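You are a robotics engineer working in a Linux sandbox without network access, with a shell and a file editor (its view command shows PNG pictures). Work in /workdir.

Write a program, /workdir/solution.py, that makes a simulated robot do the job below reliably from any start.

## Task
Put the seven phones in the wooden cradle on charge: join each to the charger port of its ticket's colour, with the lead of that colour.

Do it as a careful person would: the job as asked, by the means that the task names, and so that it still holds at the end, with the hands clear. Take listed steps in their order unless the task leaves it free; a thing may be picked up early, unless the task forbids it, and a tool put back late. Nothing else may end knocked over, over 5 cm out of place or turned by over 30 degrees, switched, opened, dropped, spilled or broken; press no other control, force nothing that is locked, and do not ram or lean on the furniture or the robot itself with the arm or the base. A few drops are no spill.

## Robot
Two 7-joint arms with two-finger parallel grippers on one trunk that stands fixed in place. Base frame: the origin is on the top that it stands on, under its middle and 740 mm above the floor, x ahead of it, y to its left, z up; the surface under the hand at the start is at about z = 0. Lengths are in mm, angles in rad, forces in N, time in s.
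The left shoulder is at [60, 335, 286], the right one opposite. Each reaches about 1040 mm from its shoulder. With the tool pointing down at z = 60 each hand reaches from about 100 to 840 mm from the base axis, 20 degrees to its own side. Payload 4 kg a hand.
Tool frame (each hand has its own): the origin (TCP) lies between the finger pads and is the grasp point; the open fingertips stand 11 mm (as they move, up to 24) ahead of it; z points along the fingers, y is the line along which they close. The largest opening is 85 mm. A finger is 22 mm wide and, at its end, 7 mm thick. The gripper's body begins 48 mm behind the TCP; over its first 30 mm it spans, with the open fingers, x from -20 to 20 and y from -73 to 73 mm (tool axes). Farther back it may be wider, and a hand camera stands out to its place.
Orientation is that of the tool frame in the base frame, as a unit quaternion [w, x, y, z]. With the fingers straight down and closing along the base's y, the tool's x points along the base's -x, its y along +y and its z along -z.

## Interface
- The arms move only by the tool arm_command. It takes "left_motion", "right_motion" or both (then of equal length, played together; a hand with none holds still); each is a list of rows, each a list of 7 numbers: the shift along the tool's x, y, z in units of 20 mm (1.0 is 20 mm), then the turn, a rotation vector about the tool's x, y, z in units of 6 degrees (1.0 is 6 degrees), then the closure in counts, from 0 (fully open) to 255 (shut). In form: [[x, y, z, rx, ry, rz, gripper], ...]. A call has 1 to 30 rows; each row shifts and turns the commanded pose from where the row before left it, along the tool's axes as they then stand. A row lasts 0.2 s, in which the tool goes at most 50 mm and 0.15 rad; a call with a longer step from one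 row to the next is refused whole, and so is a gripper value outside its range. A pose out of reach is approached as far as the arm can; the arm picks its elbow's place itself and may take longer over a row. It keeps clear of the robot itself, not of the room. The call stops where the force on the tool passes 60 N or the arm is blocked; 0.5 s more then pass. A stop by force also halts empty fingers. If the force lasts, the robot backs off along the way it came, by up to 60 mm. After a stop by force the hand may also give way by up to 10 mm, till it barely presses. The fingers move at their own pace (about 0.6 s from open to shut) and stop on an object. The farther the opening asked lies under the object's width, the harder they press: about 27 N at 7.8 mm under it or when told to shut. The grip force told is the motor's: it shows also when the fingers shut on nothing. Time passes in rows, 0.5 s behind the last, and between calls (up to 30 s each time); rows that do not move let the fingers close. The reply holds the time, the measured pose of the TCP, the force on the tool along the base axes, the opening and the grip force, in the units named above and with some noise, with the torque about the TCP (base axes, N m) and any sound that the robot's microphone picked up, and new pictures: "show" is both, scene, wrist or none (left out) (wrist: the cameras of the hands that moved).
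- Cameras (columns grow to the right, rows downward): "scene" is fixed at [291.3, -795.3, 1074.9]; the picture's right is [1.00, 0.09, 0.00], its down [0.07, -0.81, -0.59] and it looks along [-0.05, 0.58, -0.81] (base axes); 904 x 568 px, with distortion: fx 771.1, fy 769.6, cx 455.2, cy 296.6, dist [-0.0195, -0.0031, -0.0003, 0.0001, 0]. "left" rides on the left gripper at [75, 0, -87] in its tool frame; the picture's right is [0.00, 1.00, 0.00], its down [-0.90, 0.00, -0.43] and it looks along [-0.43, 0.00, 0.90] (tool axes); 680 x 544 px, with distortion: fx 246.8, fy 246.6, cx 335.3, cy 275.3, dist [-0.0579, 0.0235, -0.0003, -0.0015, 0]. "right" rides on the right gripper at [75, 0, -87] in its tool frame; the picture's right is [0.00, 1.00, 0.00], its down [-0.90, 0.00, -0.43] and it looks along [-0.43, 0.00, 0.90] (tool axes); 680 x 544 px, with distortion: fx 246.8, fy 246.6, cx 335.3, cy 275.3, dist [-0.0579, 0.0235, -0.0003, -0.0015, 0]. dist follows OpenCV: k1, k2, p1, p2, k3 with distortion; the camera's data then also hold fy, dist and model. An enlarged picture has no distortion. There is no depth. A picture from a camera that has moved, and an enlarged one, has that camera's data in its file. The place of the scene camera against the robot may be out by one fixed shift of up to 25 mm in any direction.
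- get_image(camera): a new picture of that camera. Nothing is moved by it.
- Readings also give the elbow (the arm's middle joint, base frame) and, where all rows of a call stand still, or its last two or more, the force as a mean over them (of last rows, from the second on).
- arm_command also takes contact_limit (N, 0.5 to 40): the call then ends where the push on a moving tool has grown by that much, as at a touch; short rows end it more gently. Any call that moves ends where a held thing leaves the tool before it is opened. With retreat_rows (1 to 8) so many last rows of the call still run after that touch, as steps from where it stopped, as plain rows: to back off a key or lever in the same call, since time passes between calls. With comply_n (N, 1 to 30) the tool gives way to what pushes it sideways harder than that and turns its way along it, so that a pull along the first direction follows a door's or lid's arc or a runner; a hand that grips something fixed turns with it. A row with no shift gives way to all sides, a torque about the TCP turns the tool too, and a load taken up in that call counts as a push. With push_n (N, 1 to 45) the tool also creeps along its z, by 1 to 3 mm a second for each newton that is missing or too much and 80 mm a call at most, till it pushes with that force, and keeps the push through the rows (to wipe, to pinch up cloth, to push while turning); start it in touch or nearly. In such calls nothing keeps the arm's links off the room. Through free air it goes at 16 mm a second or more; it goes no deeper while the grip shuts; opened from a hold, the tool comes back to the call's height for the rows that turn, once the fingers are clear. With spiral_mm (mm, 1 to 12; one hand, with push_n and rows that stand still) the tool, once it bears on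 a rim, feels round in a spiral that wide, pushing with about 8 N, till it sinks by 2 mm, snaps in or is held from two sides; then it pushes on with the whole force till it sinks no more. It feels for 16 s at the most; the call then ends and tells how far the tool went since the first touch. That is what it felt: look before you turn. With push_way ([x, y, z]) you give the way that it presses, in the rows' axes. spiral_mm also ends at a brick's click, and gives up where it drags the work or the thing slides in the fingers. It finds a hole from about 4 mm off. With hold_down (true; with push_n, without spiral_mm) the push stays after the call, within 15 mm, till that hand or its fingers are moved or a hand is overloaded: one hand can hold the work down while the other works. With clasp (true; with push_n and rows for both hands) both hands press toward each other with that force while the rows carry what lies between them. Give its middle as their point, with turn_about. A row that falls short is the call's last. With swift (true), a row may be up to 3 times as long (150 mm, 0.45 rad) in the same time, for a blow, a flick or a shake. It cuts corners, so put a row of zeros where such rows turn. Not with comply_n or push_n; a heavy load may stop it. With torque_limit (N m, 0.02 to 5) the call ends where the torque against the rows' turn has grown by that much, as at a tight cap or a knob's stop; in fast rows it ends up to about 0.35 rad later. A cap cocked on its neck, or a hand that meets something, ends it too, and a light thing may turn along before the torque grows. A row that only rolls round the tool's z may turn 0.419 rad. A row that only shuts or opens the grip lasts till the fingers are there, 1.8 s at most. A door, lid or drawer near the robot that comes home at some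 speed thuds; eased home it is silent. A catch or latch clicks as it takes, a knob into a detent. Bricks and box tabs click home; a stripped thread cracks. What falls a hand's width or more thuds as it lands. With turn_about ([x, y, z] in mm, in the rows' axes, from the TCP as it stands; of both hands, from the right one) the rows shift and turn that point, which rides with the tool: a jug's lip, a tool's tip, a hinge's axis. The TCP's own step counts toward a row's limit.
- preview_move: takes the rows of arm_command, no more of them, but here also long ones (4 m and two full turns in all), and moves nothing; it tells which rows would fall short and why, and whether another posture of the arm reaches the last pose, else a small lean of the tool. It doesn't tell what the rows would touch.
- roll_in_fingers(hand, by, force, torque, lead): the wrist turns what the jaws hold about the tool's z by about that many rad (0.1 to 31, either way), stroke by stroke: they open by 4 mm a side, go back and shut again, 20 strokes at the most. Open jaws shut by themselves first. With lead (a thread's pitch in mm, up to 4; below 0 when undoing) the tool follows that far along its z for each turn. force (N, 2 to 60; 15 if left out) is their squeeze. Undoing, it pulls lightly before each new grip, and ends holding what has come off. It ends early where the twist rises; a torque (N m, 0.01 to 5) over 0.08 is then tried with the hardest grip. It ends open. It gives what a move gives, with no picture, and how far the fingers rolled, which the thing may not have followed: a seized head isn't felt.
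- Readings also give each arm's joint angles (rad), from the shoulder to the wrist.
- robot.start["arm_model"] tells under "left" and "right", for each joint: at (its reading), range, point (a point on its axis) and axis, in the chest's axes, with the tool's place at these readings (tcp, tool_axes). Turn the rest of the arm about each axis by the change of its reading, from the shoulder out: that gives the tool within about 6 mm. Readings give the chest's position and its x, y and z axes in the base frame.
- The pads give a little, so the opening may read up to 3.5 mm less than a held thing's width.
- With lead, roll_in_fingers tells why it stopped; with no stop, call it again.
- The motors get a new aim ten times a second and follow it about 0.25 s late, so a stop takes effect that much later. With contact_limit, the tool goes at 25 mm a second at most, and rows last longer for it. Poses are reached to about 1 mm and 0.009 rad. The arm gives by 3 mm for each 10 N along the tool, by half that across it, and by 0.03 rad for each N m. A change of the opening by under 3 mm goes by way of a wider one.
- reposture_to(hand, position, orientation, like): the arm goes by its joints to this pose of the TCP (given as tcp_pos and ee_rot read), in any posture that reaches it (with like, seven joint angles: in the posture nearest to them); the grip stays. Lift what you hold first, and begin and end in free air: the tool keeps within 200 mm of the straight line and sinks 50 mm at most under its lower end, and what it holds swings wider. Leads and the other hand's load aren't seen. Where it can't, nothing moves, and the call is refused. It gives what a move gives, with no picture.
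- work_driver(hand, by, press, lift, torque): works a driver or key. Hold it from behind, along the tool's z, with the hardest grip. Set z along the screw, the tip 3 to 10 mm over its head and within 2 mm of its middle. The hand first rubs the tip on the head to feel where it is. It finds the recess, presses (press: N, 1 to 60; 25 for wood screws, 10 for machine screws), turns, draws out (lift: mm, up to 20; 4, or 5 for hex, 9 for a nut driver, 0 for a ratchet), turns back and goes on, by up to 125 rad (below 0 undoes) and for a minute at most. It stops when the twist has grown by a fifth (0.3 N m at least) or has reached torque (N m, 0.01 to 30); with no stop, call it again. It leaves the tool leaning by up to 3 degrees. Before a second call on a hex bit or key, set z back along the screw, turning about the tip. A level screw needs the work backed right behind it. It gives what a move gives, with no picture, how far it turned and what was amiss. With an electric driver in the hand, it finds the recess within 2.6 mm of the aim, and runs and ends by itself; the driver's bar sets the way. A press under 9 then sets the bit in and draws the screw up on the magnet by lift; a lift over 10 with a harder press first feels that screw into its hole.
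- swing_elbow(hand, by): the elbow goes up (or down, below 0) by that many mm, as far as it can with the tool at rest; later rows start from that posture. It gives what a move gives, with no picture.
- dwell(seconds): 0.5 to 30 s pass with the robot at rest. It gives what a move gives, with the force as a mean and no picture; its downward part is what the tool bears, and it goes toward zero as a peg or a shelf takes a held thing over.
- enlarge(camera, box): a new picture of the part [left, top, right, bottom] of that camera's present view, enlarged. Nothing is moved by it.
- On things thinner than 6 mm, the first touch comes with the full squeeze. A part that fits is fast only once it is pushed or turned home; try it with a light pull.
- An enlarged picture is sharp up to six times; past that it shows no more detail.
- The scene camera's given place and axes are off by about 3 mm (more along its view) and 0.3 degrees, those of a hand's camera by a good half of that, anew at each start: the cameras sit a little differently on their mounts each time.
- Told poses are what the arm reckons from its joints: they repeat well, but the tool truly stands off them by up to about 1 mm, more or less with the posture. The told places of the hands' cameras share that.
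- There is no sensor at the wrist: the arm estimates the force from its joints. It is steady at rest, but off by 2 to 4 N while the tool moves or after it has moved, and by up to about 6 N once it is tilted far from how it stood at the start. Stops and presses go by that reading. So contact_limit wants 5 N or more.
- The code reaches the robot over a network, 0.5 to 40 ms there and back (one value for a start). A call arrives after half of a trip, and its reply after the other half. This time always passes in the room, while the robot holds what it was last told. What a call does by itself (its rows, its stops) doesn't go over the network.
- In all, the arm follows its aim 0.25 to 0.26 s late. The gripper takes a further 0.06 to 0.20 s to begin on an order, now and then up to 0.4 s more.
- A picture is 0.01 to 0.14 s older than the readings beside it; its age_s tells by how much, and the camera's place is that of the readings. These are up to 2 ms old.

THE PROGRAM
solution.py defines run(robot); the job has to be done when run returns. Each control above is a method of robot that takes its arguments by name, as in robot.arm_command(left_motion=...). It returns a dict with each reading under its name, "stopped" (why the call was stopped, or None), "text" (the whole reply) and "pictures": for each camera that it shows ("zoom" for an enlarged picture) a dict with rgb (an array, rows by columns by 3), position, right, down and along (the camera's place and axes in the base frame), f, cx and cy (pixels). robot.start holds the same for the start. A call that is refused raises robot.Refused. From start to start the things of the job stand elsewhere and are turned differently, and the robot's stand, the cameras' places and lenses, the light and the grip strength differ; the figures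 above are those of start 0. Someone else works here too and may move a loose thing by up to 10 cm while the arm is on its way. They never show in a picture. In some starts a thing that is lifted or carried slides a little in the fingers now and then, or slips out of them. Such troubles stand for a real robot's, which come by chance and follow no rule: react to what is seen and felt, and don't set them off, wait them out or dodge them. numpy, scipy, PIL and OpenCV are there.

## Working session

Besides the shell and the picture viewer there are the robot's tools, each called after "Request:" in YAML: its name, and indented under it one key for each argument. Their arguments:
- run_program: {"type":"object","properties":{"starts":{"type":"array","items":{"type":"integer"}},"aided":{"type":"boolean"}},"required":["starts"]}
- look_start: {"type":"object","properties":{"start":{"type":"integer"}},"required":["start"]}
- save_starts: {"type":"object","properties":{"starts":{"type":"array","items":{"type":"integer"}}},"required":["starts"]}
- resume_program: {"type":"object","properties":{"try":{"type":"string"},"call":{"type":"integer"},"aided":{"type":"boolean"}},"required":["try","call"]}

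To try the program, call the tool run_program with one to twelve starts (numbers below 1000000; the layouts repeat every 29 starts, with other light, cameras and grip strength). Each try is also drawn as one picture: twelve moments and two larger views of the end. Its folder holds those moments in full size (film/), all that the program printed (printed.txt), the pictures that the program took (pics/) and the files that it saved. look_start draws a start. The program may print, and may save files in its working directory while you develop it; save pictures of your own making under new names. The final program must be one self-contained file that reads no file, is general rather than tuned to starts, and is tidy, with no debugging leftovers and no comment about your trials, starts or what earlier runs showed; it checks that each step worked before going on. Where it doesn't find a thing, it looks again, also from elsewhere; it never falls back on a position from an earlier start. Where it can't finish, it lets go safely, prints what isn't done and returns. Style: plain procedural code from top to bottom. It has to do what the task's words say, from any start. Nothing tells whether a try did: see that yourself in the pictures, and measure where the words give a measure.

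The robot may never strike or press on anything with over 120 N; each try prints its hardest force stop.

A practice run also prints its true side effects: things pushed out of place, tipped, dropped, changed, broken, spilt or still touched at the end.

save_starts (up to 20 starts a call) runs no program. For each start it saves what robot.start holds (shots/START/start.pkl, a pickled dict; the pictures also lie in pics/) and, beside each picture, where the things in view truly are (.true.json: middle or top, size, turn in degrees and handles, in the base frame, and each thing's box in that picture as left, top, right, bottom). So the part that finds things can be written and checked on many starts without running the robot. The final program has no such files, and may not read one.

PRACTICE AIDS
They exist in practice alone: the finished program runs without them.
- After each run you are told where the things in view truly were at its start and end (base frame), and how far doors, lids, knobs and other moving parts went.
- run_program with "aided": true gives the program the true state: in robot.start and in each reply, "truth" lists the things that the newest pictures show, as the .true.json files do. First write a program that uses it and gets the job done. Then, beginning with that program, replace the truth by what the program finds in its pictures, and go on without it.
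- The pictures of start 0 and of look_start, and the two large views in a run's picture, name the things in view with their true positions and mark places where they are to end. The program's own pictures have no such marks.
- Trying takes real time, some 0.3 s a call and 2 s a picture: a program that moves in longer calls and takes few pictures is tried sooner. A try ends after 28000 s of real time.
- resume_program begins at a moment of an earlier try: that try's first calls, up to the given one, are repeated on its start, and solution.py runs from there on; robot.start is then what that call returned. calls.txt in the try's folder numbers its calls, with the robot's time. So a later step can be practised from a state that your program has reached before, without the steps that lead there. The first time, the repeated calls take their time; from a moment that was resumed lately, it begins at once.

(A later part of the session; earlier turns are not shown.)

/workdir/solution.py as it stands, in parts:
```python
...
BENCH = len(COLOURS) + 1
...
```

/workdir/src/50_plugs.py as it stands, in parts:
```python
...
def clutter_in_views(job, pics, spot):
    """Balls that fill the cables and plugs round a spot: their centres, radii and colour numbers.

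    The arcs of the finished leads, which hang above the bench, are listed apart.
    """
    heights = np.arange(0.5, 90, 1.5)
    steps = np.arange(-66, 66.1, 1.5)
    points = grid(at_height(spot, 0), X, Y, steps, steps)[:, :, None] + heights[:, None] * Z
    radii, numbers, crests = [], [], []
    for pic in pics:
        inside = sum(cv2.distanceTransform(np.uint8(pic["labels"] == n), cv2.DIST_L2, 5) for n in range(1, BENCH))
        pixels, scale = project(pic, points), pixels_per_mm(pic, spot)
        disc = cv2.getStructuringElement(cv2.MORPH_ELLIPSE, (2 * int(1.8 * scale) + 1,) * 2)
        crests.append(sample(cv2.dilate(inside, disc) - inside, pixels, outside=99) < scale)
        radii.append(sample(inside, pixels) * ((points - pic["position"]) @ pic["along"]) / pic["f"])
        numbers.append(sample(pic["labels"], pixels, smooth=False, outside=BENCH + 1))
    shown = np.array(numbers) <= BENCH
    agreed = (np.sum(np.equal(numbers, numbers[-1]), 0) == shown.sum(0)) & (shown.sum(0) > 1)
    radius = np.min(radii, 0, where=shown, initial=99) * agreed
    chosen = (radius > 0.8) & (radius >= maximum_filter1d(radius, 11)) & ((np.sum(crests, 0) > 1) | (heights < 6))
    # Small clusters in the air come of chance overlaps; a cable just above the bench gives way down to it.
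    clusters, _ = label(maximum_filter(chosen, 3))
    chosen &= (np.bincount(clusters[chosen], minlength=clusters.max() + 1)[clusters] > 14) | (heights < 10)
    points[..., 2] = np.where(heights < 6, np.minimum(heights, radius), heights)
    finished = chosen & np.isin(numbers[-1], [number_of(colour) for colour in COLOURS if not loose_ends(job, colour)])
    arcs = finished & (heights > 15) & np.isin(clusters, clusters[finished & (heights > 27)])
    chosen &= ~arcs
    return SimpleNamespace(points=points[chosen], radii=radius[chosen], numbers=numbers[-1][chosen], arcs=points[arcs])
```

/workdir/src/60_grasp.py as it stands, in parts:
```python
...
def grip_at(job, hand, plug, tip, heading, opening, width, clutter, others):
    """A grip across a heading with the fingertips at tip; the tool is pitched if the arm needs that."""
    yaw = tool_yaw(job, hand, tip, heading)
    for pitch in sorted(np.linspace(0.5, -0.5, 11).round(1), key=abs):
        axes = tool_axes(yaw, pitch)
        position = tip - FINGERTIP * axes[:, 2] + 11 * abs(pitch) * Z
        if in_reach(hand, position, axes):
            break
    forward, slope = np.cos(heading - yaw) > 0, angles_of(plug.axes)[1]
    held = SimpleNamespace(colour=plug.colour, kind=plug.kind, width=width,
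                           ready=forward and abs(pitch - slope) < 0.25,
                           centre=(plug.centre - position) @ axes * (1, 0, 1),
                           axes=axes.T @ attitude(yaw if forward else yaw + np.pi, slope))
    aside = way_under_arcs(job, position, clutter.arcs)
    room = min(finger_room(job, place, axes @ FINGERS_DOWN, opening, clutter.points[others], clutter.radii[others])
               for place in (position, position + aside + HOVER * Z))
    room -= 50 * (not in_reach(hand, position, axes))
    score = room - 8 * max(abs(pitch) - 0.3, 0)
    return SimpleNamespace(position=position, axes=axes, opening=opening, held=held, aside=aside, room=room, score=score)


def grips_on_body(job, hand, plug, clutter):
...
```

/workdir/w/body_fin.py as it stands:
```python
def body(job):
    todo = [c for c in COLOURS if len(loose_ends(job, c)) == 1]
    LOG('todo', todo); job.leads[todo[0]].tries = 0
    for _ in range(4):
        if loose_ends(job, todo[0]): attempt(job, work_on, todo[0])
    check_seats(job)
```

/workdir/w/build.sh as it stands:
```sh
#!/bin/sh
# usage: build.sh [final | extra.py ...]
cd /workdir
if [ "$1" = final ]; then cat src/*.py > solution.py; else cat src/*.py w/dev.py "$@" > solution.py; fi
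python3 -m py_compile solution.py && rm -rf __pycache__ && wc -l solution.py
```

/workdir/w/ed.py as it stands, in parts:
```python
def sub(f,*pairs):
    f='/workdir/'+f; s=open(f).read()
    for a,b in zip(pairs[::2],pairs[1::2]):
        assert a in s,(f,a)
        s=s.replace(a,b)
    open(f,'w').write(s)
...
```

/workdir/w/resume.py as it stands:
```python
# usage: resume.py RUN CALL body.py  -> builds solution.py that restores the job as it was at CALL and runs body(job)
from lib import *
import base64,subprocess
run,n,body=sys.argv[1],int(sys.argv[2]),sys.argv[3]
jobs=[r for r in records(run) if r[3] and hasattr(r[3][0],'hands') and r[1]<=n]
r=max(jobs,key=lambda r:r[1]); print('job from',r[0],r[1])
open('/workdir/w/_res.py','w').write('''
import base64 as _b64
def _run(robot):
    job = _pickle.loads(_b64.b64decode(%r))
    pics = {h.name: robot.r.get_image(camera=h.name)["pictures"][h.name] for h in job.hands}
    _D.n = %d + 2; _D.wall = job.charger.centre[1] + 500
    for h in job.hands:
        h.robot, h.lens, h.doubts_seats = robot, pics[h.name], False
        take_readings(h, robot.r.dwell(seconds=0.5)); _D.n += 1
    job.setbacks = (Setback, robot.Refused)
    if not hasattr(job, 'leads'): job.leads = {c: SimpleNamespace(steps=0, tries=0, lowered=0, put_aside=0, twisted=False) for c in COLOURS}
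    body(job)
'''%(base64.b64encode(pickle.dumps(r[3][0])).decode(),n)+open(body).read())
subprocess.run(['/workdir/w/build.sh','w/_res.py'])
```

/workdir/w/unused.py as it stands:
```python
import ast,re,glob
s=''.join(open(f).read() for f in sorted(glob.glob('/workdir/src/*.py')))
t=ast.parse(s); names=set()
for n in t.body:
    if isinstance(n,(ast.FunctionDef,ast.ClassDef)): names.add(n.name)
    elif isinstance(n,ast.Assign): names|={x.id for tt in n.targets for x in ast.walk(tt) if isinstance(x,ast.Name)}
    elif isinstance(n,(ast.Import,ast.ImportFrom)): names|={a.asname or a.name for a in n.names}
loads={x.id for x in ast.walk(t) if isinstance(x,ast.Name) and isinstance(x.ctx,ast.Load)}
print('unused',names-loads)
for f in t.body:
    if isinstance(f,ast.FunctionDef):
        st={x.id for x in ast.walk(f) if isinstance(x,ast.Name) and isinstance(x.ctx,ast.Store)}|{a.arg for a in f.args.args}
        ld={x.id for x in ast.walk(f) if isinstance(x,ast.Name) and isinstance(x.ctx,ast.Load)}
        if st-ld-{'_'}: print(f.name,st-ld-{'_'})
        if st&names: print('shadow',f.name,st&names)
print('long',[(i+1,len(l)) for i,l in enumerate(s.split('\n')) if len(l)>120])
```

Request:
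resume_program:
  try: "041_start194"
  call: 496

```text
start 194: the program crashed; ended at 880 s after 4 calls; force stops 0; side effects: none; picture: runs/044_start194/film.png
truly, at the start (base frame, mm): blue charging lead middle [159.0, -7.0, 2.0]; blue wide plug middle [251.0, 25.0, 4.0], turned -83.0 degrees; blue narrow plug middle [255.0, -15.0, 4.0], turned -83.0 degrees; yellow charging lead middle [214.0, 188.0, 2.0]; yellow wide plug middle [312.0, 183.0, 4.0], turned -105.0 degrees; yellow narrow plug middle [300.0, 145.0, 4.0], turned -105.0 degrees; red charging lead middle [234.0, 55.0, 2.0]; red wide plug middle [326.0, 87.0, 4.0], turned -83.0 degrees; red narrow plug middle [330.0, 47.0, 4.0], turned -83.0 degrees; white charging lead middle [203.0, -158.0, 2.0]; white wide plug middle [295.0, -123.0, 4.0], turned -81.0 degrees; white narrow plug middle [299.0, -163.0, 4.0], turned -81.0 degrees; green charging lead middle [216.0, -253.0, 2.0]; green wide plug middle [301.0, -204.0, 4.0], turned -72.0 degrees; green narrow plug middle [312.0, -243.0, 4.0], turned -72.0 degrees; purple charging lead middle [215.0, -45.0, 2.0]
truly, at the end (base frame, mm): blue charging lead middle [295.0, 108.0, 51.0]; blue wide plug middle [339.0, 30.0, 26.0], turned -90.0 degrees; blue narrow plug middle [408.0, 158.0, 73.0], turned -90.0 degrees; yellow charging lead middle [301.0, 53.0, 29.0]; yellow wide plug middle [338.0, 80.0, 26.0], turned -90.0 degrees; yellow narrow plug middle [408.0, 82.0, 73.0], turned -90.0 degrees; red charging lead middle [293.0, -15.0, 58.0]; red wide plug middle [339.0, -70.0, 26.0], turned -90.0 degrees; red narrow plug middle [408.0, 6.0, 73.0], turned -90.0 degrees; white charging lead middle [300.0, -61.0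, 28.0]; white wide plug middle [339.0, -20.0, 26.0], turned -90.0 degrees; white narrow plug middle [407.0, -70.0, 74.0], turned -90.0 degrees; green charging lead middle [486.0, 310.0, 2.0]; green wide plug middle [467.0, 411.0, 4.0], turned -2.0 degrees; green narrow plug middle [532.0, 395.0, 4.0], turned -12.0 degrees; purple charging lead middle [296.0, -205.0, 35.0]
Traceback (most recent call last):
  File "solution.py", line 1476, in run
    try: _run(_Robot(robot)); robot.enlarge(camera='scene', box=[400, 60, 760, 400])
         ~~~~^^^^^^^^^^^^^^^
  File "solution.py", line 1490, in _run
    body(job)
    ~~~~^^^^^
  File "solution.py", line 1493, in body
    LOG('todo', todo); job.leads[todo[0]].tries = 0
                                 ~~~~^^^
IndexError: list index out of range
```

```bash
cd /workdir && sed -i "s/^def body(job):/def body(job):\n    job.seated.add(('orange', 'wide'))/" w/body_fin.py && python3 w/resume.py 041_start194 496 w/body_fin.py
```

```text
1497 solution.py
job from way_past_cables 488
```

Request:
resume_program:
  try: "041_start194"
  call: 496

```text
start 194: the program ran to its end; ended at 946 s after 53 calls; force stops 0; side effects: none; picture: runs/045_start194/film.png
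truly, at the start (base frame, mm): blue charging lead middle [159.0, -7.0, 2.0]; blue wide plug middle [251.0, 25.0, 4.0], turned -83.0 degrees; blue narrow plug middle [255.0, -15.0, 4.0], turned -83.0 degrees; yellow charging lead middle [214.0, 188.0, 2.0]; yellow wide plug middle [312.0, 183.0, 4.0], turned -105.0 degrees; yellow narrow plug middle [300.0, 145.0, 4.0], turned -105.0 degrees; red charging lead middle [234.0, 55.0, 2.0]; red wide plug middle [326.0, 87.0, 4.0], turned -83.0 degrees; red narrow plug middle [330.0, 47.0, 4.0], turned -83.0 degrees; white charging lead middle [203.0, -158.0, 2.0]; white wide plug middle [295.0, -123.0, 4.0], turned -81.0 degrees; white narrow plug middle [299.0, -163.0, 4.0], turned -81.0 degrees; green charging lead middle [216.0, -253.0, 2.0]; green wide plug middle [301.0, -204.0, 4.0], turned -72.0 degrees; green narrow plug middle [312.0, -243.0, 4.0], turned -72.0 degrees; purple charging lead middle [215.0, -45.0, 2.0]
truly, at the end (base frame, mm): blue charging lead middle [295.0, 108.0, 51.0]; blue wide plug middle [339.0, 30.0, 26.0], turned -90.0 degrees; blue narrow plug middle [408.0, 158.0, 73.0], turned -90.0 degrees; yellow charging lead middle [301.0, 53.0, 29.0]; yellow wide plug middle [338.0, 80.0, 26.0], turned -90.0 degrees; yellow narrow plug middle [408.0, 82.0, 73.0], turned -90.0 degrees; red charging lead middle [293.0, -15.0, 58.0]; red wide plug middle [339.0, -70.0, 26.0], turned -90.0 degrees; red narrow plug middle [408.0, 6.0, 73.0], turned -90.0 degrees; white charging lead middle [300.0, -61.0, 28.0]; white wide plug middle [339.0, -20.0, 26.0], turned -90.0 degrees; white narrow plug middle [407.0, -70.0, 74.0], turned -90.0 degrees; green charging lead middle [486.0, 310.0, 2.0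]; green wide plug middle [467.0, 411.0, 4.0], turned -2.0 degrees; green narrow plug middle [532.0, 395.0, 4.0], turned -12.0 degrees; purple charging lead middle [296.0, -205.0, 35.0]
```

```bash
cd /workdir && python3 w/lg.py 045_start194 490 620 | cut -c1-250; python3 w/unused.py; awk 'length>120{print FILENAME": "FNR": "length}' src/*.py
```

```text
#500 todo (orange)
#500 >work_on orange
#500 >finish_lead orange narrow
#508 seen = (<orange narrow [301.7 -259.4 3.5] ypr[-22.8 -0.6 1.2] s0.77>)
#508 plan_grip = <[297.1 -257.5 24.7] ypr[22.8 -0. 0.] o19.5 held=<orange narrow w12.5 rTrue [-5. -0. 21.7] ypr[0. -0. 0.]> aside=[0.0 -26.4 -0.] room=2.5 s5.20>
#510 move right [297.6 -257.2 24.6] F [-0.9 2.5 0.9] w 19.50
#511 picked w 12.50
#514 way_past_cables = [0. 0. 0.]
#516 held <orange narrow w12.5 rTrue [-5.8 0.1 21.5] ypr[0. -0. 0.]> pic516
#516 port = ([419.9 -297.4 72.5], 0.73)
#518 move right [403.9 -297.9 93.9] F [-10.3 2.1 3.5] w 12.5 heard: snap
#519 move right [404.1 -297.9 94.] F [-15.1 2.5 5.] w 12.50
#522 plug_in = True
#525 seat_gap blue narrow (-0.79, 0.01, 0.90)
#527 seat_gap yellow narrow (-0.69, 0.01, 0.94)
#529 seat_gap yellow wide (-0.95, 0.00, 0.60)
#531 seat_gap blue wide (-0.70, 0.00, 0.64)
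#533 seat_gap red narrow (-1.10, 0.01, 0.86)
#536 seat_gap white wide (-0.73, 0.00, 0.73)
#538 seat_gap red wide (-0.95, 0.01, 0.48)
#540 seat_gap white narrow (-0.87, 0.01, 0.87)
#542 seat_gap purple wide (-0.80, 0.00, 0.65)
#544 seat_gap orange wide (-1.09, 0.00, 0.91)
#546 seat_gap purple narrow (-0.64, 0.00, 0.84)
#548 seat_gap orange narrow (-1.11, 0.00, 0.87)
#548 END real 140.0 cpu 7.04
unused {'run'}
long [(859, 121)]
src/60_grasp.py: 48: 121
```

```bash
cd /workdir && python3 - <<'EOF'
import sys; sys.path.insert(0,'w')
from ed import *
sub('src/60_grasp.py','''    return SimpleNamespace(position=position, axes=axes, opening=opening, held=held, aside=aside, room=room, score=score)
''','''    return SimpleNamespace(position=position, axes=axes, opening=opening, held=held, aside=aside,
                           room=room, score=score)
''')
sub('src/50_plugs.py','''    shown = np.array(numbers) <= BENCH
''','''    # A place may lie outside one of the side views.
    shown = np.array(numbers) <= BENCH
''')
EOF
python3 w/unused.py; diff -r src_041 src; w/build.sh final; cp solution.py w/final_046.py; grep -n "open(\|pickle\|truth\|DEV\|LOG" solution.py
```

```text
unused {'run'}
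long []
diff -r src_041/00_head.py src/00_head.py
44a45,46
> # So far above a grip the fingers pass over the plug.
> HOVER = 12.0
diff -r src_041/50_plugs.py src/50_plugs.py
107,108c107,111
< def clutter_in_views(pics, spot):
<     """Balls that fill the cables and plugs round a spot: their centres, radii and colour numbers."""
---
> def clutter_in_views(job, pics, spot):
>     """Balls that fill the cables and plugs round a spot: their centres, radii and colour numbers.
> 
>     The arcs of the finished leads, which hang above the bench, are listed apart.
>     """
117c120
<         crests.append(sample(cv2.dilate(inside, disc) - inside, pixels) < scale)
---
>         crests.append(sample(cv2.dilate(inside, disc) - inside, pixels, outside=99) < scale)
119,120c122,126
<         numbers.append(sample(pic["labels"], pixels, smooth=False))
<     radius = np.min(radii, 0) * np.all(np.equal(numbers, numbers[0]), 0)
---
>         numbers.append(sample(pic["labels"], pixels, smooth=False, outside=BENCH + 1))
>     # A place may lie outside one of the side views.
>     shown = np.array(numbers) <= BENCH
>     agreed = (np.sum(np.equal(numbers, numbers[-1]), 0) == shown.sum(0)) & (shown.sum(0) > 1)
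>     radius = np.min(radii, 0, where=shown, initial=99) * agreed
126c132,135
<     return SimpleNamespace(points=points[chosen], radii=radius[chosen], numbers=numbers[0][chosen])
---
>     finished = chosen & np.isin(numbers[-1], [number_of(colour) for colour in COLOURS if not loose_ends(job, colour)])
>     arcs = finished & (heights > 15) & np.isin(clusters, clusters[finished & (heights > 27)])
>     chosen &= ~arcs
>     return SimpleNamespace(points=points[chosen], radii=radius[chosen], numbers=numbers[-1][chosen], arcs=points[arcs])
diff -r src_041/60_grasp.py src/60_grasp.py
23c23,30
< def grip_at(job, hand, plug, tip, heading, opening, width, obstacles):
---
> def way_under_arcs(job, position, arcs):
>     """The offset to the right at which the hand passes up and down beside the arcs that hang over a position."""
>     ahead, left, _ = ((arcs - position) @ job.charger.axes).T
>     over = (np.abs(ahead + 10) < 40) & (np.abs(left) < 30)
>     return (left[over].min(initial=30) - 30) * job.charger.axes[:, 1]
> 
> 
> def grip_at(job, hand, plug, tip, heading, opening, width, clutter, others):
36c43,45
<     room = finger_room(job, position, axes @ FINGERS_DOWN, opening, *obstacles)
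---
>     aside = way_under_arcs(job, position, clutter.arcs)
>     room = min(finger_room(job, place, axes @ FINGERS_DOWN, opening, clutter.points[others], clutter.radii[others])
>                for place in (position, position + aside + HOVER * Z))
39c48,49
<     return SimpleNamespace(position=position, axes=axes, opening=opening, held=held, room=room, score=score)
---
>     return SimpleNamespace(position=position, axes=axes, opening=opening, held=held, aside=aside,
>                            room=room, score=score)
55,56c65,66
<     for back, rise, gap, aside in itertools.product((5, 2, 10, -6), (0, 3.6), (3.5, 1.8), (0, -1.5, 1.5)):
<         if abs(aside) > gap - 1.5 or rise > height - 4:
---
>     for back, rise, gap, left in itertools.product((5, 2, 10, -6), (0, 3.6), (3.5, 1.8), (0, -1.5, 1.5)):
>         if abs(left) > gap - 1.5 or rise > height - 4:
59,61c69,70
<         tip = at_height(plug.centre + attitude(heading) @ (-back, aside, 0), floor)
<         grip = grip_at(job, hand, plug, tip, heading, across + 2 * gap, height if on_edge else width,
<                        (clutter.points[others], clutter.radii[others]))
---
>         tip = at_height(plug.centre + attitude(heading) @ (-back, left, 0), floor)
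>         grip = grip_at(job, hand, plug, tip, heading, across + 2 * gap, height if on_edge else width, clutter, others)
63c72
<         grip.score += 2 * grip.held.ready - 4 * on_edge + 0.2 * gap - 0.3 * rise - 0.1 * (abs(back - 5) + abs(aside))
---
>         grip.score += 2 * grip.held.ready - 4 * on_edge + 0.2 * gap - 0.3 * rise - 0.1 * (abs(back - 5) + abs(left))
84c93
<                            CABLE + 2 * gap, CABLE, (clutter.points[others], clutter.radii[others]))
---
>                            CABLE + 2 * gap, CABLE, clutter, others)
117c126,127
<     stopped = move(hand, (grip.position, grip.axes), step=5, contact_limit=8)["stopped"]
---
>     way = grip.position + np.array([HOVER * Z + grip.aside, HOVER * Z, 0 * Z])
>     stopped = move(hand, *[(place, grip.axes) for place in way], step=5, contact_limit=8)["stopped"]
diff -r src_041/70_insert.py src/70_insert.py
128,129c128,129
<     aside, above = 1.2 * way_past_cables(job, hand, port), position + 12 * Z
<     move(hand, (at_height(above + aside, CLEAR_HEIGHT), axes), (above + aside, axes), (above, axes), step=12)
---
>     aside = 1.2 * way_past_cables(job, hand, port)
>     travel(hand, position + aside + HOVER * Z, axes, step=12)
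131c131
<     take_grip(job, hand, SimpleNamespace(position=position, axes=axes, opening=width + 8, held=held))
---
>     take_grip(job, hand, SimpleNamespace(position=position, axes=axes, opening=width + 8, held=held, aside=aside))
diff -r src_041/90_run.py src/90_run.py
44c44
<         grip = plan_grip(job, looker, plugs, clutter_in_views(pics, spot), spot)
---
>         grip = plan_grip(job, looker, plugs, clutter_in_views(job, pics, spot), spot)
56c56
<     travel(taker, best.position + 48 * Z, best.axes)
---
>     travel(taker, best.position + best.aside + 48 * Z, best.axes)
58c58,59
<     shift(taker, 12 * Z, step=6)
---
>     above = taker.position + HOVER * Z
>     move(taker, (above, taker.axes), (above + best.aside, taker.axes), step=6)
124c125
<     guesses = guesses_on(map_bench(job), colour, kind) if search else [landing_place(job, colour)]
---
>     guesses = (guesses_on(map_bench(job), colour, kind) if search else []) + [landing_place(job, colour)]
1381 solution.py
```

Request:
run_program:
  starts: [195,196,197,198,199,200,201,202,203,204,205,206]

```text
start 195: the program ran to its end; ended at 1087 s after 622 calls; force stops 0; side effects: none; picture: runs/046_start195/film.png
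truly, at the start (base frame, mm): blue charging lead middle [248.0, 156.0, 3.0]; blue wide plug middle [346.0, 176.0, 4.0], turned -89.0 degrees; blue narrow plug middle [340.0, 136.0, 4.0], turned -90.0 degrees; yellow charging lead middle [204.0, 360.0, 2.0]; yellow wide plug middle [299.0, 336.0, 4.0], turned -116.0 degrees; yellow narrow plug middle [280.0, 301.0, 4.0], turned -116.0 degrees; red charging lead middle [224.0, 261.0, 2.0]; red wide plug middle [321.0, 253.0, 4.0], turned -107.0 degrees; red narrow plug middle [308.0, 215.0, 4.0], turned -107.0 degrees; white charging lead middle [254.0, -14.0, 2.0]; white wide plug middle [345.0, 21.0, 4.0], turned -80.0 degrees; white narrow plug middle [350.0, -18.0, 4.0], turned -80.0 degrees; green charging lead middle [206.0, -71.0, 2.0]; green wide plug middle [302.0, -53.0, 4.0], turned -91.0 degrees; green narrow plug middle [300.0, -93.0, 4.0], turned -91.0 degrees; purple charging lead middle [240.0, 104.0, 4.0]
truly, at the end (base frame, mm): blue charging lead middle [344.0, 256.0, 54.0]; blue wide plug middle [388.0, 180.0, 26.0], turned -90.0 degrees; blue narrow plug middle [458.0, 308.0, 73.0], turned -90.0 degrees; yellow charging lead middle [350.0, 204.0, 29.0]; yellow wide plug middle [389.0, 230.0, 26.0], turned -90.0 degrees; yellow narrow plug middle [458.0, 232.0, 73.0], turned -90.0 degrees; red charging lead middle [343.0, 135.0, 58.0]; red wide plug middle [389.0, 80.0, 26.0], turned -90.0 degrees; red narrow plug middle [458.0, 156.0, 73.0], turned -90.0 degrees; white charging lead middle [345.0, 93.0, 28.0]; white wide plug middle [389.0, 130.0, 26.0], turned -90.0 degrees; white narrow plug middle [458.0, 80.0, 73.0], turned -90.0 degrees; green charging lead middle [342.0, -23.0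, 64.0]; green wide plug middle [389.0, -70.0, 26.0], turned -90.0 degrees; green narrow plug middle [458.0, 4.0, 73.0], turned -90.0 degrees; purple charging lead middle [341.0, -33.0, 29.0]

start 196: the program ran to its end; ended at 1194 s after 684 calls; force stops 0; side effects: none; picture: runs/046_start196/film.png
truly, at the start (base frame, mm): blue charging lead middle [219.0, 22.0, 2.0]; blue wide plug middle [316.0, 26.0, 4.0], turned -99.0 degrees; blue narrow plug middle [309.0, -13.0, 4.0], turned -99.0 degrees; yellow charging lead middle [142.0, 131.0, 2.0]; yellow wide plug middle [231.0, 172.0, 4.0], turned -77.0 degrees; yellow narrow plug middle [239.0, 133.0, 4.0], turned -77.0 degrees; red charging lead middle [217.0, 101.0, 2.0]; red wide plug middle [314.0, 127.0, 4.0], turned -97.0 degrees; red narrow plug middle [308.0, 88.0, 4.0], turned -97.0 degrees; white charging lead middle [233.0, -178.0, 2.0]; white wide plug middle [315.0, -126.0, 4.0], turned -69.0 degrees; white narrow plug middle [328.0, -164.0, 4.0], turned -69.0 degrees; green charging lead middle [219.0, -239.0, 2.0]; green wide plug middle [310.0, -204.0, 4.0], turned -82.0 degrees; green narrow plug middle [315.0, -244.0, 4.0], turned -82.0 degrees; purple charging lead middle [200.0, -70.0, 2.0]
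truly, at the end (base frame, mm): blue charging lead middle [294.0, 108.0, 50.0]; blue wide plug middle [339.0, 30.0, 26.0], turned -90.0 degrees; blue narrow plug middle [408.0, 158.0, 73.0], turned -90.0 degrees; yellow charging lead middle [301.0, 53.0, 29.0]; yellow wide plug middle [339.0, 80.0, 26.0], turned -90.0 degrees; yellow narrow plug middle [408.0, 82.0, 73.0], turned -90.0 degrees; red charging lead middle [296.0, -36.0, 72.0]; red wide plug middle [339.0, -70.0, 26.0], turned -90.0 degrees; red narrow plug middle [408.0, 6.0, 73.0], turned -90.0 degrees; white charging lead middle [300.0, -61.0, 27.0]; white wide plug middle [339.0, -20.0, 26.0], turned -90.0 degrees; white narrow plug middle [407.0, -70.0, 73.0], turned -90.0 degrees; green charging lead middle [291.0, -176.0, 65.0]; green wide plug middle [338.0, -220.0, 26.0], turned -90.0 degrees; green narrow plug middle [407.0, -147.0, 73.0], turned -90.0 degrees; purple charging lead middle [290.0, -184.0, 33.0]

start 197: the program ran to its end; ended at 997 s after 579 calls; force stops 0; side effects: none; picture: runs/046_start197/film.png
truly, at the start (base frame, mm): blue charging lead middle [242.0, 125.0, 2.0]; blue wide plug middle [340.0, 127.0, 4.0], turned -101.0 degrees; blue narrow plug middle [332.0, 88.0, 4.0], turned -101.0 degrees; yellow charging lead middle [234.0, 266.0, 2.0]; yellow wide plug middle [329.0, 289.0, 4.0], turned -88.0 degrees; yellow narrow plug middle [329.0, 249.0, 4.0], turned -88.0 degrees; red charging lead middle [281.0, 184.0, 2.0]; red wide plug middle [375.0, 208.0, 4.0], turned -88.0 degrees; red narrow plug middle [376.0, 168.0, 4.0], turned -88.0 degrees; white charging lead middle [193.0, 8.0, 2.0]; white wide plug middle [289.0,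 25.0, 4.0], turned -91.0 degrees; white narrow plug middle [287.0, -15.0, 4.0], turned -91.0 degrees; green charging lead middle [258.0, -88.0, 2.0]; green wide plug middle [348.0, -50.0, 4.0], turned -78.0 degrees; green narrow plug middle [355.0, -89.0, 4.0], turned -78.0 degrees; purple charging lead middle [264.0, 42.0, 3.0]
truly, at the end (base frame, mm): blue charging lead middle [345.0, 208.0, 50.0]; blue wide plug middle [389.0, 130.0, 26.0], turned -90.0 degrees; blue narrow plug middle [457.0, 258.0, 73.0], turned -90.0 degrees; yellow charging lead middle [351.0, 153.0, 29.0]; yellow wide plug middle [388.0, 180.0, 26.0], turned -90.0 degrees; yellow narrow plug middle [458.0, 182.0, 73.0], turned -90.0 degrees; red charging lead middle [342.0, 85.0, 58.0]; red wide plug middle [389.0, 30.0, 26.0], turned -90.0 degrees; red narrow plug middle [457.0, 106.0, 73.0], turned -90.0 degrees; white charging lead middle [345.0, 43.0, 28.0]; white wide plug middle [388.0, 80.0, 26.0], turned -90.0 degrees; white narrow plug middle [458.0, 30.0, 73.0], turned -90.0 degrees; green charging lead middle [342.0, -74.0, 65.0]; green wide plug middle [389.0, -120.0, 26.0], turned -90.0 degrees; green narrow plug middle [458.0, -46.0, 73.0], turned -90.0 degrees; purple charging lead middle [339.0, -80.0, 33.0]

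start 198: the program ran to its end; ended at 945 s after 555 calls; force stops 0; side effects: none; picture: runs/046_start198/film.png
truly, at the start (base frame, mm): blue charging lead middle [241.0, 102.0, 2.0]; blue wide plug middle [335.0, 126.0, 4.0], turned -87.0 degrees; blue narrow plug middle [336.0, 86.0, 4.0], turned -88.0 degrees; yellow charging lead middle [319.0, 331.0, 2.0]; yellow wide plug middle [415.0, 314.0, 4.0], turned -112.0 degrees; yellow narrow plug middle [399.0, 277.0, 4.0], turned -112.0 degrees; red charging lead middle [272.0, 224.0, 2.0]; red wide plug middle [369.0, 224.0, 4.0], turned -102.0 degrees; red narrow plug middle [360.0, 185.0, 4.0], turned -102.0 degrees; white charging lead middle [248.0, -66.0, 3.0]; white wide plug middle [340.0, -27.0, 4.0], turned -79.0 degrees; white narrow plug middle [342.0, -67.0, 4.0], turned -79.0 degrees; green charging lead middle [240.0, -118.0, 3.0]; green wide plug middle [332.0, -106.0, 5.0], turned -96.0 degrees; green narrow plug middle [338.0, -144.0, 4.0], turned -96.0 degrees; purple charging lead middle [226.0, 23.0, 2.0]
truly, at the end (base frame, mm): blue charging lead middle [345.0, 208.0, 51.0]; blue wide plug middle [388.0, 130.0, 26.0], turned -90.0 degrees; blue narrow plug middle [458.0, 258.0, 73.0], turned -90.0 degrees; yellow charging lead middle [351.0, 154.0, 29.0]; yellow wide plug middle [388.0, 180.0, 26.0], turned -90.0 degrees; yellow narrow plug middle [458.0, 183.0, 73.0], turned -90.0 degrees; red charging lead middle [343.0, 85.0, 58.0]; red wide plug middle [389.0, 30.0, 26.0], turned -90.0 degrees; red narrow plug middle [458.0, 106.0, 73.0], turned -90.0 degrees; white charging lead middle [344.0, 44.0, 28.0]; white wide plug middle [388.0, 80.0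, 26.0], turned -90.0 degrees; white narrow plug middle [458.0, 30.0, 73.0], turned -90.0 degrees; green charging lead middle [341.0, -75.0, 63.0]; green wide plug middle [389.0, -120.0, 26.0], turned -90.0 degrees; green narrow plug middle [458.0, -46.0, 73.0], turned -90.0 degrees; purple charging lead middle [341.0, -84.0, 30.0]

start 199: the program ran to its end; ended at 1145 s after 650 calls; force stops 0; side effects: none; picture: runs/046_start199/film.png
truly, at the start (base frame, mm): blue charging lead middle [220.0, 123.0, 2.0]; blue wide plug middle [318.0, 129.0, 4.0], turned -98.0 degrees; blue narrow plug middle [311.0, 90.0, 4.0], turned -98.0 degrees; yellow charging lead middle [207.0, 243.0, 3.0]; yellow wide plug middle [279.0, 308.0, 4.0], turned -58.0 degrees; yellow narrow plug middle [293.0, 285.0, 4.0], turned -53.0 degrees; red charging lead middle [231.0, 189.0, 3.0]; red wide plug middle [328.0, 208.0, 4.0], turned -89.0 degrees; red narrow plug middle [325.0, 170.0, 4.0], turned -90.0 degrees; white charging lead middle [200.0, -46.0, 2.0]; white wide plug middle [295.0, -26.0, 4.0], turned -90.0 degrees; white narrow plug middle [294.0, -66.0, 4.0], turned -90.0 degrees; green charging lead middle [196.0, -110.0, 2.0]; green wide plug middle [293.0, -97.0, 4.0], turned -95.0 degrees; green narrow plug middle [288.0, -137.0, 4.0], turned -95.0 degrees; purple charging lead middle [222.0, 52.0, 2.0]
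truly, at the end (base frame, mm): blue charging lead middle [295.0, 208.0, 50.0]; blue wide plug middle [339.0, 130.0, 26.0], turned -90.0 degrees; blue narrow plug middle [408.0, 258.0, 73.0], turned -90.0 degrees; yellow charging lead middle [301.0, 153.0, 28.0]; yellow wide plug middle [339.0, 180.0, 26.0], turned -90.0 degrees; yellow narrow plug middle [408.0, 181.0, 73.0], turned -90.0 degrees; red charging lead middle [292.0, 84.0, 59.0]; red wide plug middle [338.0, 30.0, 26.0], turned -90.0 degrees; red narrow plug middle [408.0, 106.0, 73.0], turned -90.0 degrees; white charging lead middle [295.0, 43.0, 28.0]; white wide plug middle [338.0, 80.0, 26.0], turned -90.0 degrees; white narrow plug middle [408.0, 30.0, 73.0], turned -90.0 degrees; green charging lead middle [292.0, -72.0, 63.0]; green wide plug middle [339.0, -120.0, 26.0], turned -90.0 degrees; green narrow plug middle [407.0, -46.0, 73.0], turned -90.0 degrees; purple charging lead middle [291.0, -83.0, 31.0]

start 200: the program ran to its end; ended at 2071 s after 1150 calls; force stops 0; side effects: none; picture: runs/046_start200/film.png
truly, at the start (base frame, mm): blue charging lead middle [240.0, 109.0, 3.0]; blue wide plug middle [336.0, 128.0, 5.0], turned -91.0 degrees; blue narrow plug middle [335.0, 88.0, 4.0], turned -91.0 degrees; yellow charging lead middle [372.0, 352.0, 2.0]; yellow wide plug middle [463.0, 317.0, 4.0], turned -123.0 degrees; yellow narrow plug middle [441.0, 284.0, 4.0], turned -123.0 degrees; red charging lead middle [263.0, 155.0, 3.0]; red wide plug middle [345.0, 206.0, 4.0], turned -69.0 degrees; red narrow plug middle [358.0, 169.0, 4.0], turned -70.0 degrees; white charging lead middle [250.0, -46.0, 2.0]; white wide plug middle [346.0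, -26.0, 4.0], turned -90.0 degrees; white narrow plug middle [344.0, -66.0, 4.0], turned -90.0 degrees; green charging lead middle [232.0, -134.0, 2.0]; green wide plug middle [326.0, -107.0, 4.0], turned -86.0 degrees; green narrow plug middle [328.0, -147.0, 4.0], turned -86.0 degrees; purple charging lead middle [205.0, 35.0, 2.0]
truly, at the end (base frame, mm): blue charging lead middle [345.0, 209.0, 51.0]; blue wide plug middle [388.0, 130.0, 27.0], turned -90.0 degrees; blue narrow plug middle [458.0, 258.0, 73.0], turned -90.0 degrees; yellow charging lead middle [409.0, 437.0, 20.0]; yellow wide plug middle [418.0, 518.0, 11.0], turned -145.0 degrees; yellow narrow plug middle [503.0, 468.0, 6.0], turned 100.0 degrees; red charging lead middle [343.0, 85.0, 57.0]; red wide plug middle [389.0, 30.0, 26.0], turned -90.0 degrees; red narrow plug middle [458.0, 106.0, 73.0], turned -90.0 degrees; white charging lead middle [350.0, 39.0, 28.0]; white wide plug middle [388.0, 80.0, 26.0], turned -90.0 degrees; white narrow plug middle [457.0, 30.0, 74.0], turned -90.0 degrees; green charging lead middle [342.0, -70.0, 62.0]; green wide plug middle [389.0, -120.0, 26.0], turned -90.0 degrees; green narrow plug middle [458.0, -46.0, 73.0], turned -90.0 degrees; purple charging lead middle [341.0, -84.0, 30.0]
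Setback: the grip on the yellow lead missed
Setback: the grip on the yellow lead missed
Setback: the grip on the yellow lead missed
Setback: the grip on the yellow lead missed
Setback: the grip on the yellow lead missed
Setback: the grip on the yellow lead missed
Setback: the grip on the yellow lead missed
Setback: the grip on the yellow lead missed
Setback: the grip on the yellow lead missed
Setback: the grip on the yellow lead missed
Setback: the yellow lead has slipped out
Setback: the grip on the yellow lead missed
Not done: the wide plug of the yellow lead is not in its port.
Not done: the narrow plug of the yellow lead is not in its port.

start 201: the program ran to its end; ended at 988 s after 570 calls; force stops 0; side effects: none; picture: runs/046_start201/film.png
truly, at the start (base frame, mm): blue charging lead middle [241.0, 103.0, 2.0]; blue wide plug middle [336.0, 126.0, 4.0], turned -88.0 degrees; blue narrow plug middle [336.0, 86.0, 4.0], turned -88.0 degrees; yellow charging lead middle [200.0, 318.0, 2.0]; yellow wide plug middle [295.0, 296.0, 4.0], turned -115.0 degrees; yellow narrow plug middle [277.0, 260.0, 4.0], turned -115.0 degrees; red charging lead middle [244.0, 229.0, 2.0]; red wide plug middle [340.0, 253.0, 4.0], turned -97.0 degrees; red narrow plug middle [334.0, 213.0, 4.0], turned -97.0 degrees; white charging lead middle [258.0, -60.0, 2.0]; white wide plug middle [349.0, -25.0, 4.0], turned -81.0 degrees; white narrow plug middle [354.0, -64.0, 4.0], turned -81.0 degrees; green charging lead middle [239.0, -123.0, 2.0]; green wide plug middle [334.0, -101.0, 4.0], turned -89.0 degrees; green narrow plug middle [333.0, -141.0, 4.0], turned -89.0 degrees; purple charging lead middle [238.0, 37.0, 2.0]
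truly, at the end (base frame, mm): blue charging lead middle [345.0, 208.0, 51.0]; blue wide plug middle [389.0, 130.0, 26.0], turned -90.0 degrees; blue narrow plug middle [458.0, 258.0, 73.0], turned -90.0 degrees; yellow charging lead middle [351.0, 153.0, 29.0]; yellow wide plug middle [389.0, 180.0, 26.0], turned -90.0 degrees; yellow narrow plug middle [458.0, 182.0, 73.0], turned -90.0 degrees; red charging lead middle [345.0, 70.0, 61.0]; red wide plug middle [389.0, 30.0, 26.0], turned -90.0 degrees; red narrow plug middle [458.0, 106.0, 73.0], turned -90.0 degrees; white charging lead middle [350.0, 39.0, 28.0]; white wide plug middle [389.0, 80.0, 26.0], turned -90.0 degrees; white narrow plug middle [457.0, 29.0, 74.0], turned -90.0 degrees; green charging lead middle [342.0, -71.0, 63.0]; green wide plug middle [389.0, -120.0, 26.0], turned -90.0 degrees; green narrow plug middle [458.0, -46.0, 73.0], turned -90.0 degrees; purple charging lead middle [341.0, -83.0, 31.0]
Setback: the grip on the red lead missed

start 202: the program ran to its end; ended at 965 s after 560 calls; force stops 0; side effects: none; picture: runs/046_start202/film.png
truly, at the start (base frame, mm): blue charging lead middle [212.0, 131.0, 3.0]; blue wide plug middle [308.0, 128.0, 5.0], turned -104.0 degrees; blue narrow plug middle [300.0, 89.0, 4.0], turned -105.0 degrees; yellow charging lead middle [327.0, 257.0, 2.0]; yellow wide plug middle [419.0, 291.0, 4.0], turned -82.0 degrees; yellow narrow plug middle [424.0, 251.0, 4.0], turned -82.0 degrees; red charging lead middle [273.0, 172.0, 2.0]; red wide plug middle [357.0, 223.0, 4.0], turned -71.0 degrees; red narrow plug middle [369.0, 185.0, 4.0], turned -71.0 degrees; white charging lead middle [247.0, -39.0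, 2.0]; white wide plug middle [344.0, -21.0, 4.0], turned -91.0 degrees; white narrow plug middle [341.0, -61.0, 4.0], turned -91.0 degrees; green charging lead middle [221.0, -103.0, 2.0]; green wide plug middle [319.0, -96.0, 4.0], turned -97.0 degrees; green narrow plug middle [312.0, -135.0, 4.0], turned -97.0 degrees; purple charging lead middle [271.0, 25.0, 2.0]
truly, at the end (base frame, mm): blue charging lead middle [345.0, 208.0, 51.0]; blue wide plug middle [389.0, 130.0, 26.0], turned -90.0 degrees; blue narrow plug middle [458.0, 258.0, 73.0], turned -90.0 degrees; yellow charging lead middle [351.0, 153.0, 27.0]; yellow wide plug middle [388.0, 180.0, 25.0], turned -91.0 degrees; yellow narrow plug middle [458.0, 182.0, 73.0], turned -90.0 degrees; red charging lead middle [341.0, 83.0, 58.0]; red wide plug middle [388.0, 30.0, 26.0], turned -90.0 degrees; red narrow plug middle [458.0, 106.0, 73.0], turned -90.0 degrees; white charging lead middle [350.0, 39.0, 28.0]; white wide plug middle [388.0, 80.0, 26.0], turned -90.0 degrees; white narrow plug middle [457.0, 29.0, 74.0], turned -90.0 degrees; green charging lead middle [342.0, -70.0, 60.0]; green wide plug middle [389.0, -120.0, 26.0], turned -90.0 degrees; green narrow plug middle [457.0, -46.0, 73.0], turned -90.0 degrees; purple charging lead middle [341.0, -83.0, 30.0]

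start 203: the program ran to its end; ended at 1000 s after 585 calls; force stops 0; side effects: none; picture: runs/046_start203/film.png
truly, at the start (base frame, mm): blue charging lead middle [214.0, 42.0, 3.0]; blue wide plug middle [305.0, 76.0, 4.0], turned -81.0 degrees; blue narrow plug middle [310.0, 37.0, 4.0], turned -81.0 degrees; yellow charging lead middle [223.0, 264.0, 2.0]; yellow wide plug middle [315.0, 231.0, 4.0], turned -122.0 degrees; yellow narrow plug middle [293.0, 198.0, 4.0], turned -122.0 degrees; red charging lead middle [276.0, 129.0, 2.0]; red wide plug middle [370.0, 156.0, 4.0], turned -86.0 degrees; red narrow plug middle [372.0, 116.0, 4.0], turned -86.0 degrees; white charging lead middle [263.0, -84.0, 2.0]; white wide plug middle [360.0, -77.0, 4.0], turned -98.0 degrees; white narrow plug middle [353.0, -116.0, 4.0], turned -98.0 degrees; green charging lead middle [248.0, -165.0, 2.0]; green wide plug middle [345.0, -153.0, 4.0], turned -95.0 degrees; green narrow plug middle [340.0, -193.0, 4.0], turned -95.0 degrees; purple charging lead middle [285.0, 39.0, 2.0]
truly, at the end (base frame, mm): blue charging lead middle [345.0, 158.0, 50.0]; blue wide plug middle [389.0, 80.0, 26.0], turned -90.0 degrees; blue narrow plug middle [458.0, 208.0, 73.0], turned -90.0 degrees; yellow charging lead middle [352.0, 103.0, 29.0]; yellow wide plug middle [388.0, 130.0, 26.0], turned -90.0 degrees; yellow narrow plug middle [458.0, 132.0, 73.0], turned -90.0 degrees; red charging lead middle [343.0, 36.0, 55.0]; red wide plug middle [389.0, -20.0, 26.0], turned -90.0 degrees; red narrow plug middle [458.0, 56.0, 73.0], turned -90.0 degrees; white charging lead middle [345.0, -7.0, 28.0]; white wide plug middle [388.0, 30.0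, 26.0], turned -90.0 degrees; white narrow plug middle [458.0, -19.0, 73.0], turned -91.0 degrees; green charging lead middle [342.0, -121.0, 63.0]; green wide plug middle [389.0, -170.0, 26.0], turned -90.0 degrees; green narrow plug middle [458.0, -96.0, 73.0], turned -90.0 degrees; purple charging lead middle [341.0, -133.0, 30.0]

start 204: the program ran to its end; ended at 1007 s after 583 calls; force stops 0; side effects: none; picture: runs/046_start204/film.png
truly, at the start (base frame, mm): blue charging lead middle [231.0, 171.0, 2.0]; blue wide plug middle [328.0, 174.0, 4.0], turned -100.0 degrees; blue narrow plug middle [323.0, 151.0, 4.0], turned -89.0 degrees; yellow charging lead middle [241.0, 295.0, 2.0]; yellow wide plug middle [328.0, 339.0, 4.0], turned -74.0 degrees; yellow narrow plug middle [337.0, 301.0, 4.0], turned -74.0 degrees; red charging lead middle [179.0, 224.0, 2.0]; red wide plug middle [271.0, 257.0, 4.0], turned -81.0 degrees; red narrow plug middle [276.0, 217.0, 4.0], turned -83.0 degrees; white charging lead middle [266.0, -14.0, 2.0]; white wide plug middle [357.0, 23.0, 4.0], turned -80.0 degrees; white narrow plug middle [363.0, -17.0, 4.0], turned -80.0 degrees; green charging lead middle [213.0, -78.0, 2.0]; green wide plug middle [308.0, -58.0, 4.0], turned -90.0 degrees; green narrow plug middle [307.0, -98.0, 4.0], turned -90.0 degrees; purple charging lead middle [281.0, 110.0, 2.0]
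truly, at the end (base frame, mm): blue charging lead middle [345.0, 258.0, 51.0]; blue wide plug middle [389.0, 180.0, 26.0], turned -90.0 degrees; blue narrow plug middle [458.0, 308.0, 73.0], turned -90.0 degrees; yellow charging lead middle [351.0, 203.0, 29.0]; yellow wide plug middle [389.0, 230.0, 26.0], turned -90.0 degrees; yellow narrow plug middle [458.0, 232.0, 73.0], turned -90.0 degrees; red charging lead middle [343.0, 135.0, 58.0]; red wide plug middle [389.0, 80.0, 26.0], turned -90.0 degrees; red narrow plug middle [458.0, 156.0, 73.0], turned -90.0 degrees; white charging lead middle [345.0, 93.0, 28.0]; white wide plug middle [389.0, 130.0, 26.0], turned -90.0 degrees; white narrow plug middle [458.0, 80.0, 73.0], turned -90.0 degrees; green charging lead middle [342.0, -23.0, 63.0]; green wide plug middle [389.0, -70.0, 26.0], turned -90.0 degrees; green narrow plug middle [458.0, 4.0, 73.0], turned -90.0 degrees; purple charging lead middle [341.0, -34.0, 31.0]

start 205: the program ran to its end; ended at 1003 s after 587 calls; force stops 0; side effects: none; picture: runs/046_start205/film.png
truly, at the start (base frame, mm): blue charging lead middle [241.0, 137.0, 2.0]; blue wide plug middle [332.0, 173.0, 4.0], turned -81.0 degrees; blue narrow plug middle [338.0, 133.0, 4.0], turned -81.0 degrees; yellow charging lead middle [302.0, 355.0, 2.0]; yellow wide plug middle [397.0, 333.0, 4.0], turned -115.0 degrees; yellow narrow plug middle [379.0, 297.0, 4.0], turned -115.0 degrees; red charging lead middle [280.0, 210.0, 2.0]; red wide plug middle [368.0, 253.0, 4.0], turned -76.0 degrees; red narrow plug middle [376.0, 214.0, 4.0], turned -76.0 degrees; white charging lead middle [232.0, 5.0, 2.0]; white wide plug middle [328.0, 25.0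, 4.0], turned -90.0 degrees; white narrow plug middle [327.0, -15.0, 4.0], turned -90.0 degrees; green charging lead middle [270.0, -82.0, 2.0]; green wide plug middle [363.0, -52.0, 4.0], turned -84.0 degrees; green narrow plug middle [366.0, -92.0, 4.0], turned -84.0 degrees; purple charging lead middle [252.0, 71.0, 2.0]
truly, at the end (base frame, mm): blue charging lead middle [345.0, 258.0, 50.0]; blue wide plug middle [388.0, 180.0, 26.0], turned -90.0 degrees; blue narrow plug middle [457.0, 308.0, 73.0], turned -90.0 degrees; yellow charging lead middle [351.0, 203.0, 29.0]; yellow wide plug middle [388.0, 230.0, 26.0], turned -90.0 degrees; yellow narrow plug middle [458.0, 232.0, 73.0], turned -90.0 degrees; red charging lead middle [343.0, 135.0, 57.0]; red wide plug middle [389.0, 80.0, 26.0], turned -90.0 degrees; red narrow plug middle [458.0, 156.0, 73.0], turned -90.0 degrees; white charging lead middle [350.0, 89.0, 28.0]; white wide plug middle [388.0, 130.0, 26.0], turned -90.0 degrees; white narrow plug middle [457.0, 80.0, 74.0], turned -90.0 degrees; green charging lead middle [342.0, -19.0, 60.0]; green wide plug middle [389.0, -70.0, 26.0], turned -90.0 degrees; green narrow plug middle [458.0, 4.0, 73.0], turned -90.0 degrees; purple charging lead middle [341.0, -33.0, 30.0]

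start 206: the program ran to its end; ended at 925 s after 551 calls; force stops 0; side effects: none; picture: runs/046_start206/film.png
truly, at the start (base frame, mm): blue charging lead middle [217.0, 124.0, 2.0]; blue wide plug middle [315.0, 125.0, 4.0], turned -101.0 degrees; blue narrow plug middle [306.0, 86.0, 4.0], turned -101.0 degrees; yellow charging lead middle [255.0, 251.0, 2.0]; yellow wide plug middle [348.0, 281.0, 4.0], turned -84.0 degrees; yellow narrow plug middle [351.0, 241.0, 4.0], turned -84.0 degrees; red charging lead middle [234.0, 190.0, 2.0]; red wide plug middle [331.0, 201.0, 4.0], turned -95.0 degrees; red narrow plug middle [326.0, 161.0, 4.0], turned -95.0 degrees; white charging lead middle [255.0, -62.0, 2.0]; white wide plug middle [346.0, -27.0, 4.0], turned -81.0 degrees; white narrow plug middle [351.0, -67.0, 4.0], turned -81.0 degrees; green charging lead middle [250.0, -120.0, 2.0]; green wide plug middle [347.0, -102.0, 4.0], turned -90.0 degrees; green narrow plug middle [343.0, -142.0, 4.0], turned -92.0 degrees; purple charging lead middle [250.0, 30.0, 2.0]
truly, at the end (base frame, mm): blue charging lead middle [345.0, 208.0, 50.0]; blue wide plug middle [389.0, 130.0, 26.0], turned -90.0 degrees; blue narrow plug middle [458.0, 258.0, 73.0], turned -90.0 degrees; yellow charging lead middle [351.0, 153.0, 29.0]; yellow wide plug middle [389.0, 180.0, 26.0], turned -90.0 degrees; yellow narrow plug middle [458.0, 182.0, 73.0], turned -90.0 degrees; red charging lead middle [343.0, 86.0, 56.0]; red wide plug middle [389.0, 30.0, 26.0], turned -90.0 degrees; red narrow plug middle [458.0, 106.0, 73.0], turned -90.0 degrees; white charging lead middle [350.0, 39.0, 28.0]; white wide plug middle [389.0, 80.0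, 26.0], turned -90.0 degrees; white narrow plug middle [457.0, 30.0, 74.0], turned -90.0 degrees; green charging lead middle [342.0, -70.0, 60.0]; green wide plug middle [388.0, -120.0, 26.0], turned -90.0 degrees; green narrow plug middle [458.0, -46.0, 73.0], turned -90.0 degrees; purple charging lead middle [341.0, -83.0, 30.0]
```

```bash
cd /workdir && python3 w/endf.py 046 195 196 197 198 199 201 202 203 204 205 206; head -5 runs/046_start200/calls.txt; sed -n 60,66p runs/046_start200/calls.txt; ls runs/046_start200 runs/046_start200/pics | head -20; ls runs/046_start200/pics | wc -l
```

```text
046_start195 pictures used 14 | 0 not done
046_start196 pictures used 14 | 0 not done
046_start197 pictures used 14 | 0 not done
046_start198 pictures used 14 | 0 not done
046_start199 pictures used 14 | 0 not done
046_start201 pictures used 14 | 0 not done
046_start202 pictures used 14 | 0 not done
046_start203 pictures used 14 | 0 not done
046_start204 pictures used 14 | 0 not done
046_start205 pictures used 14 | 0 not done
046_start206 pictures used 14 | 0 not done
1 2.2 s reposture_to
2 3.8 s reposture_to
3 6.1 s arm_command
4 6.2 s enlarge
5 9.0 s arm_command
60 103.6 s arm_command
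61 106.5 s arm_command
62 107.9 s arm_command
63 109.2 s arm_command
64 112.1 s arm_command
65 115.5 s arm_command
66 118.0 s arm_command
runs/046_start200:
calls.txt
film
film.png
pics
printed.txt
solution.py

runs/046_start200/pics:
000_left.json
000_left.png
000_right.json
000_right.png
000_scene.json
000_scene.png
005_zoom.json
005_zoom.png
007_zoom.json
007_zoom.png
010_left.json
606
```

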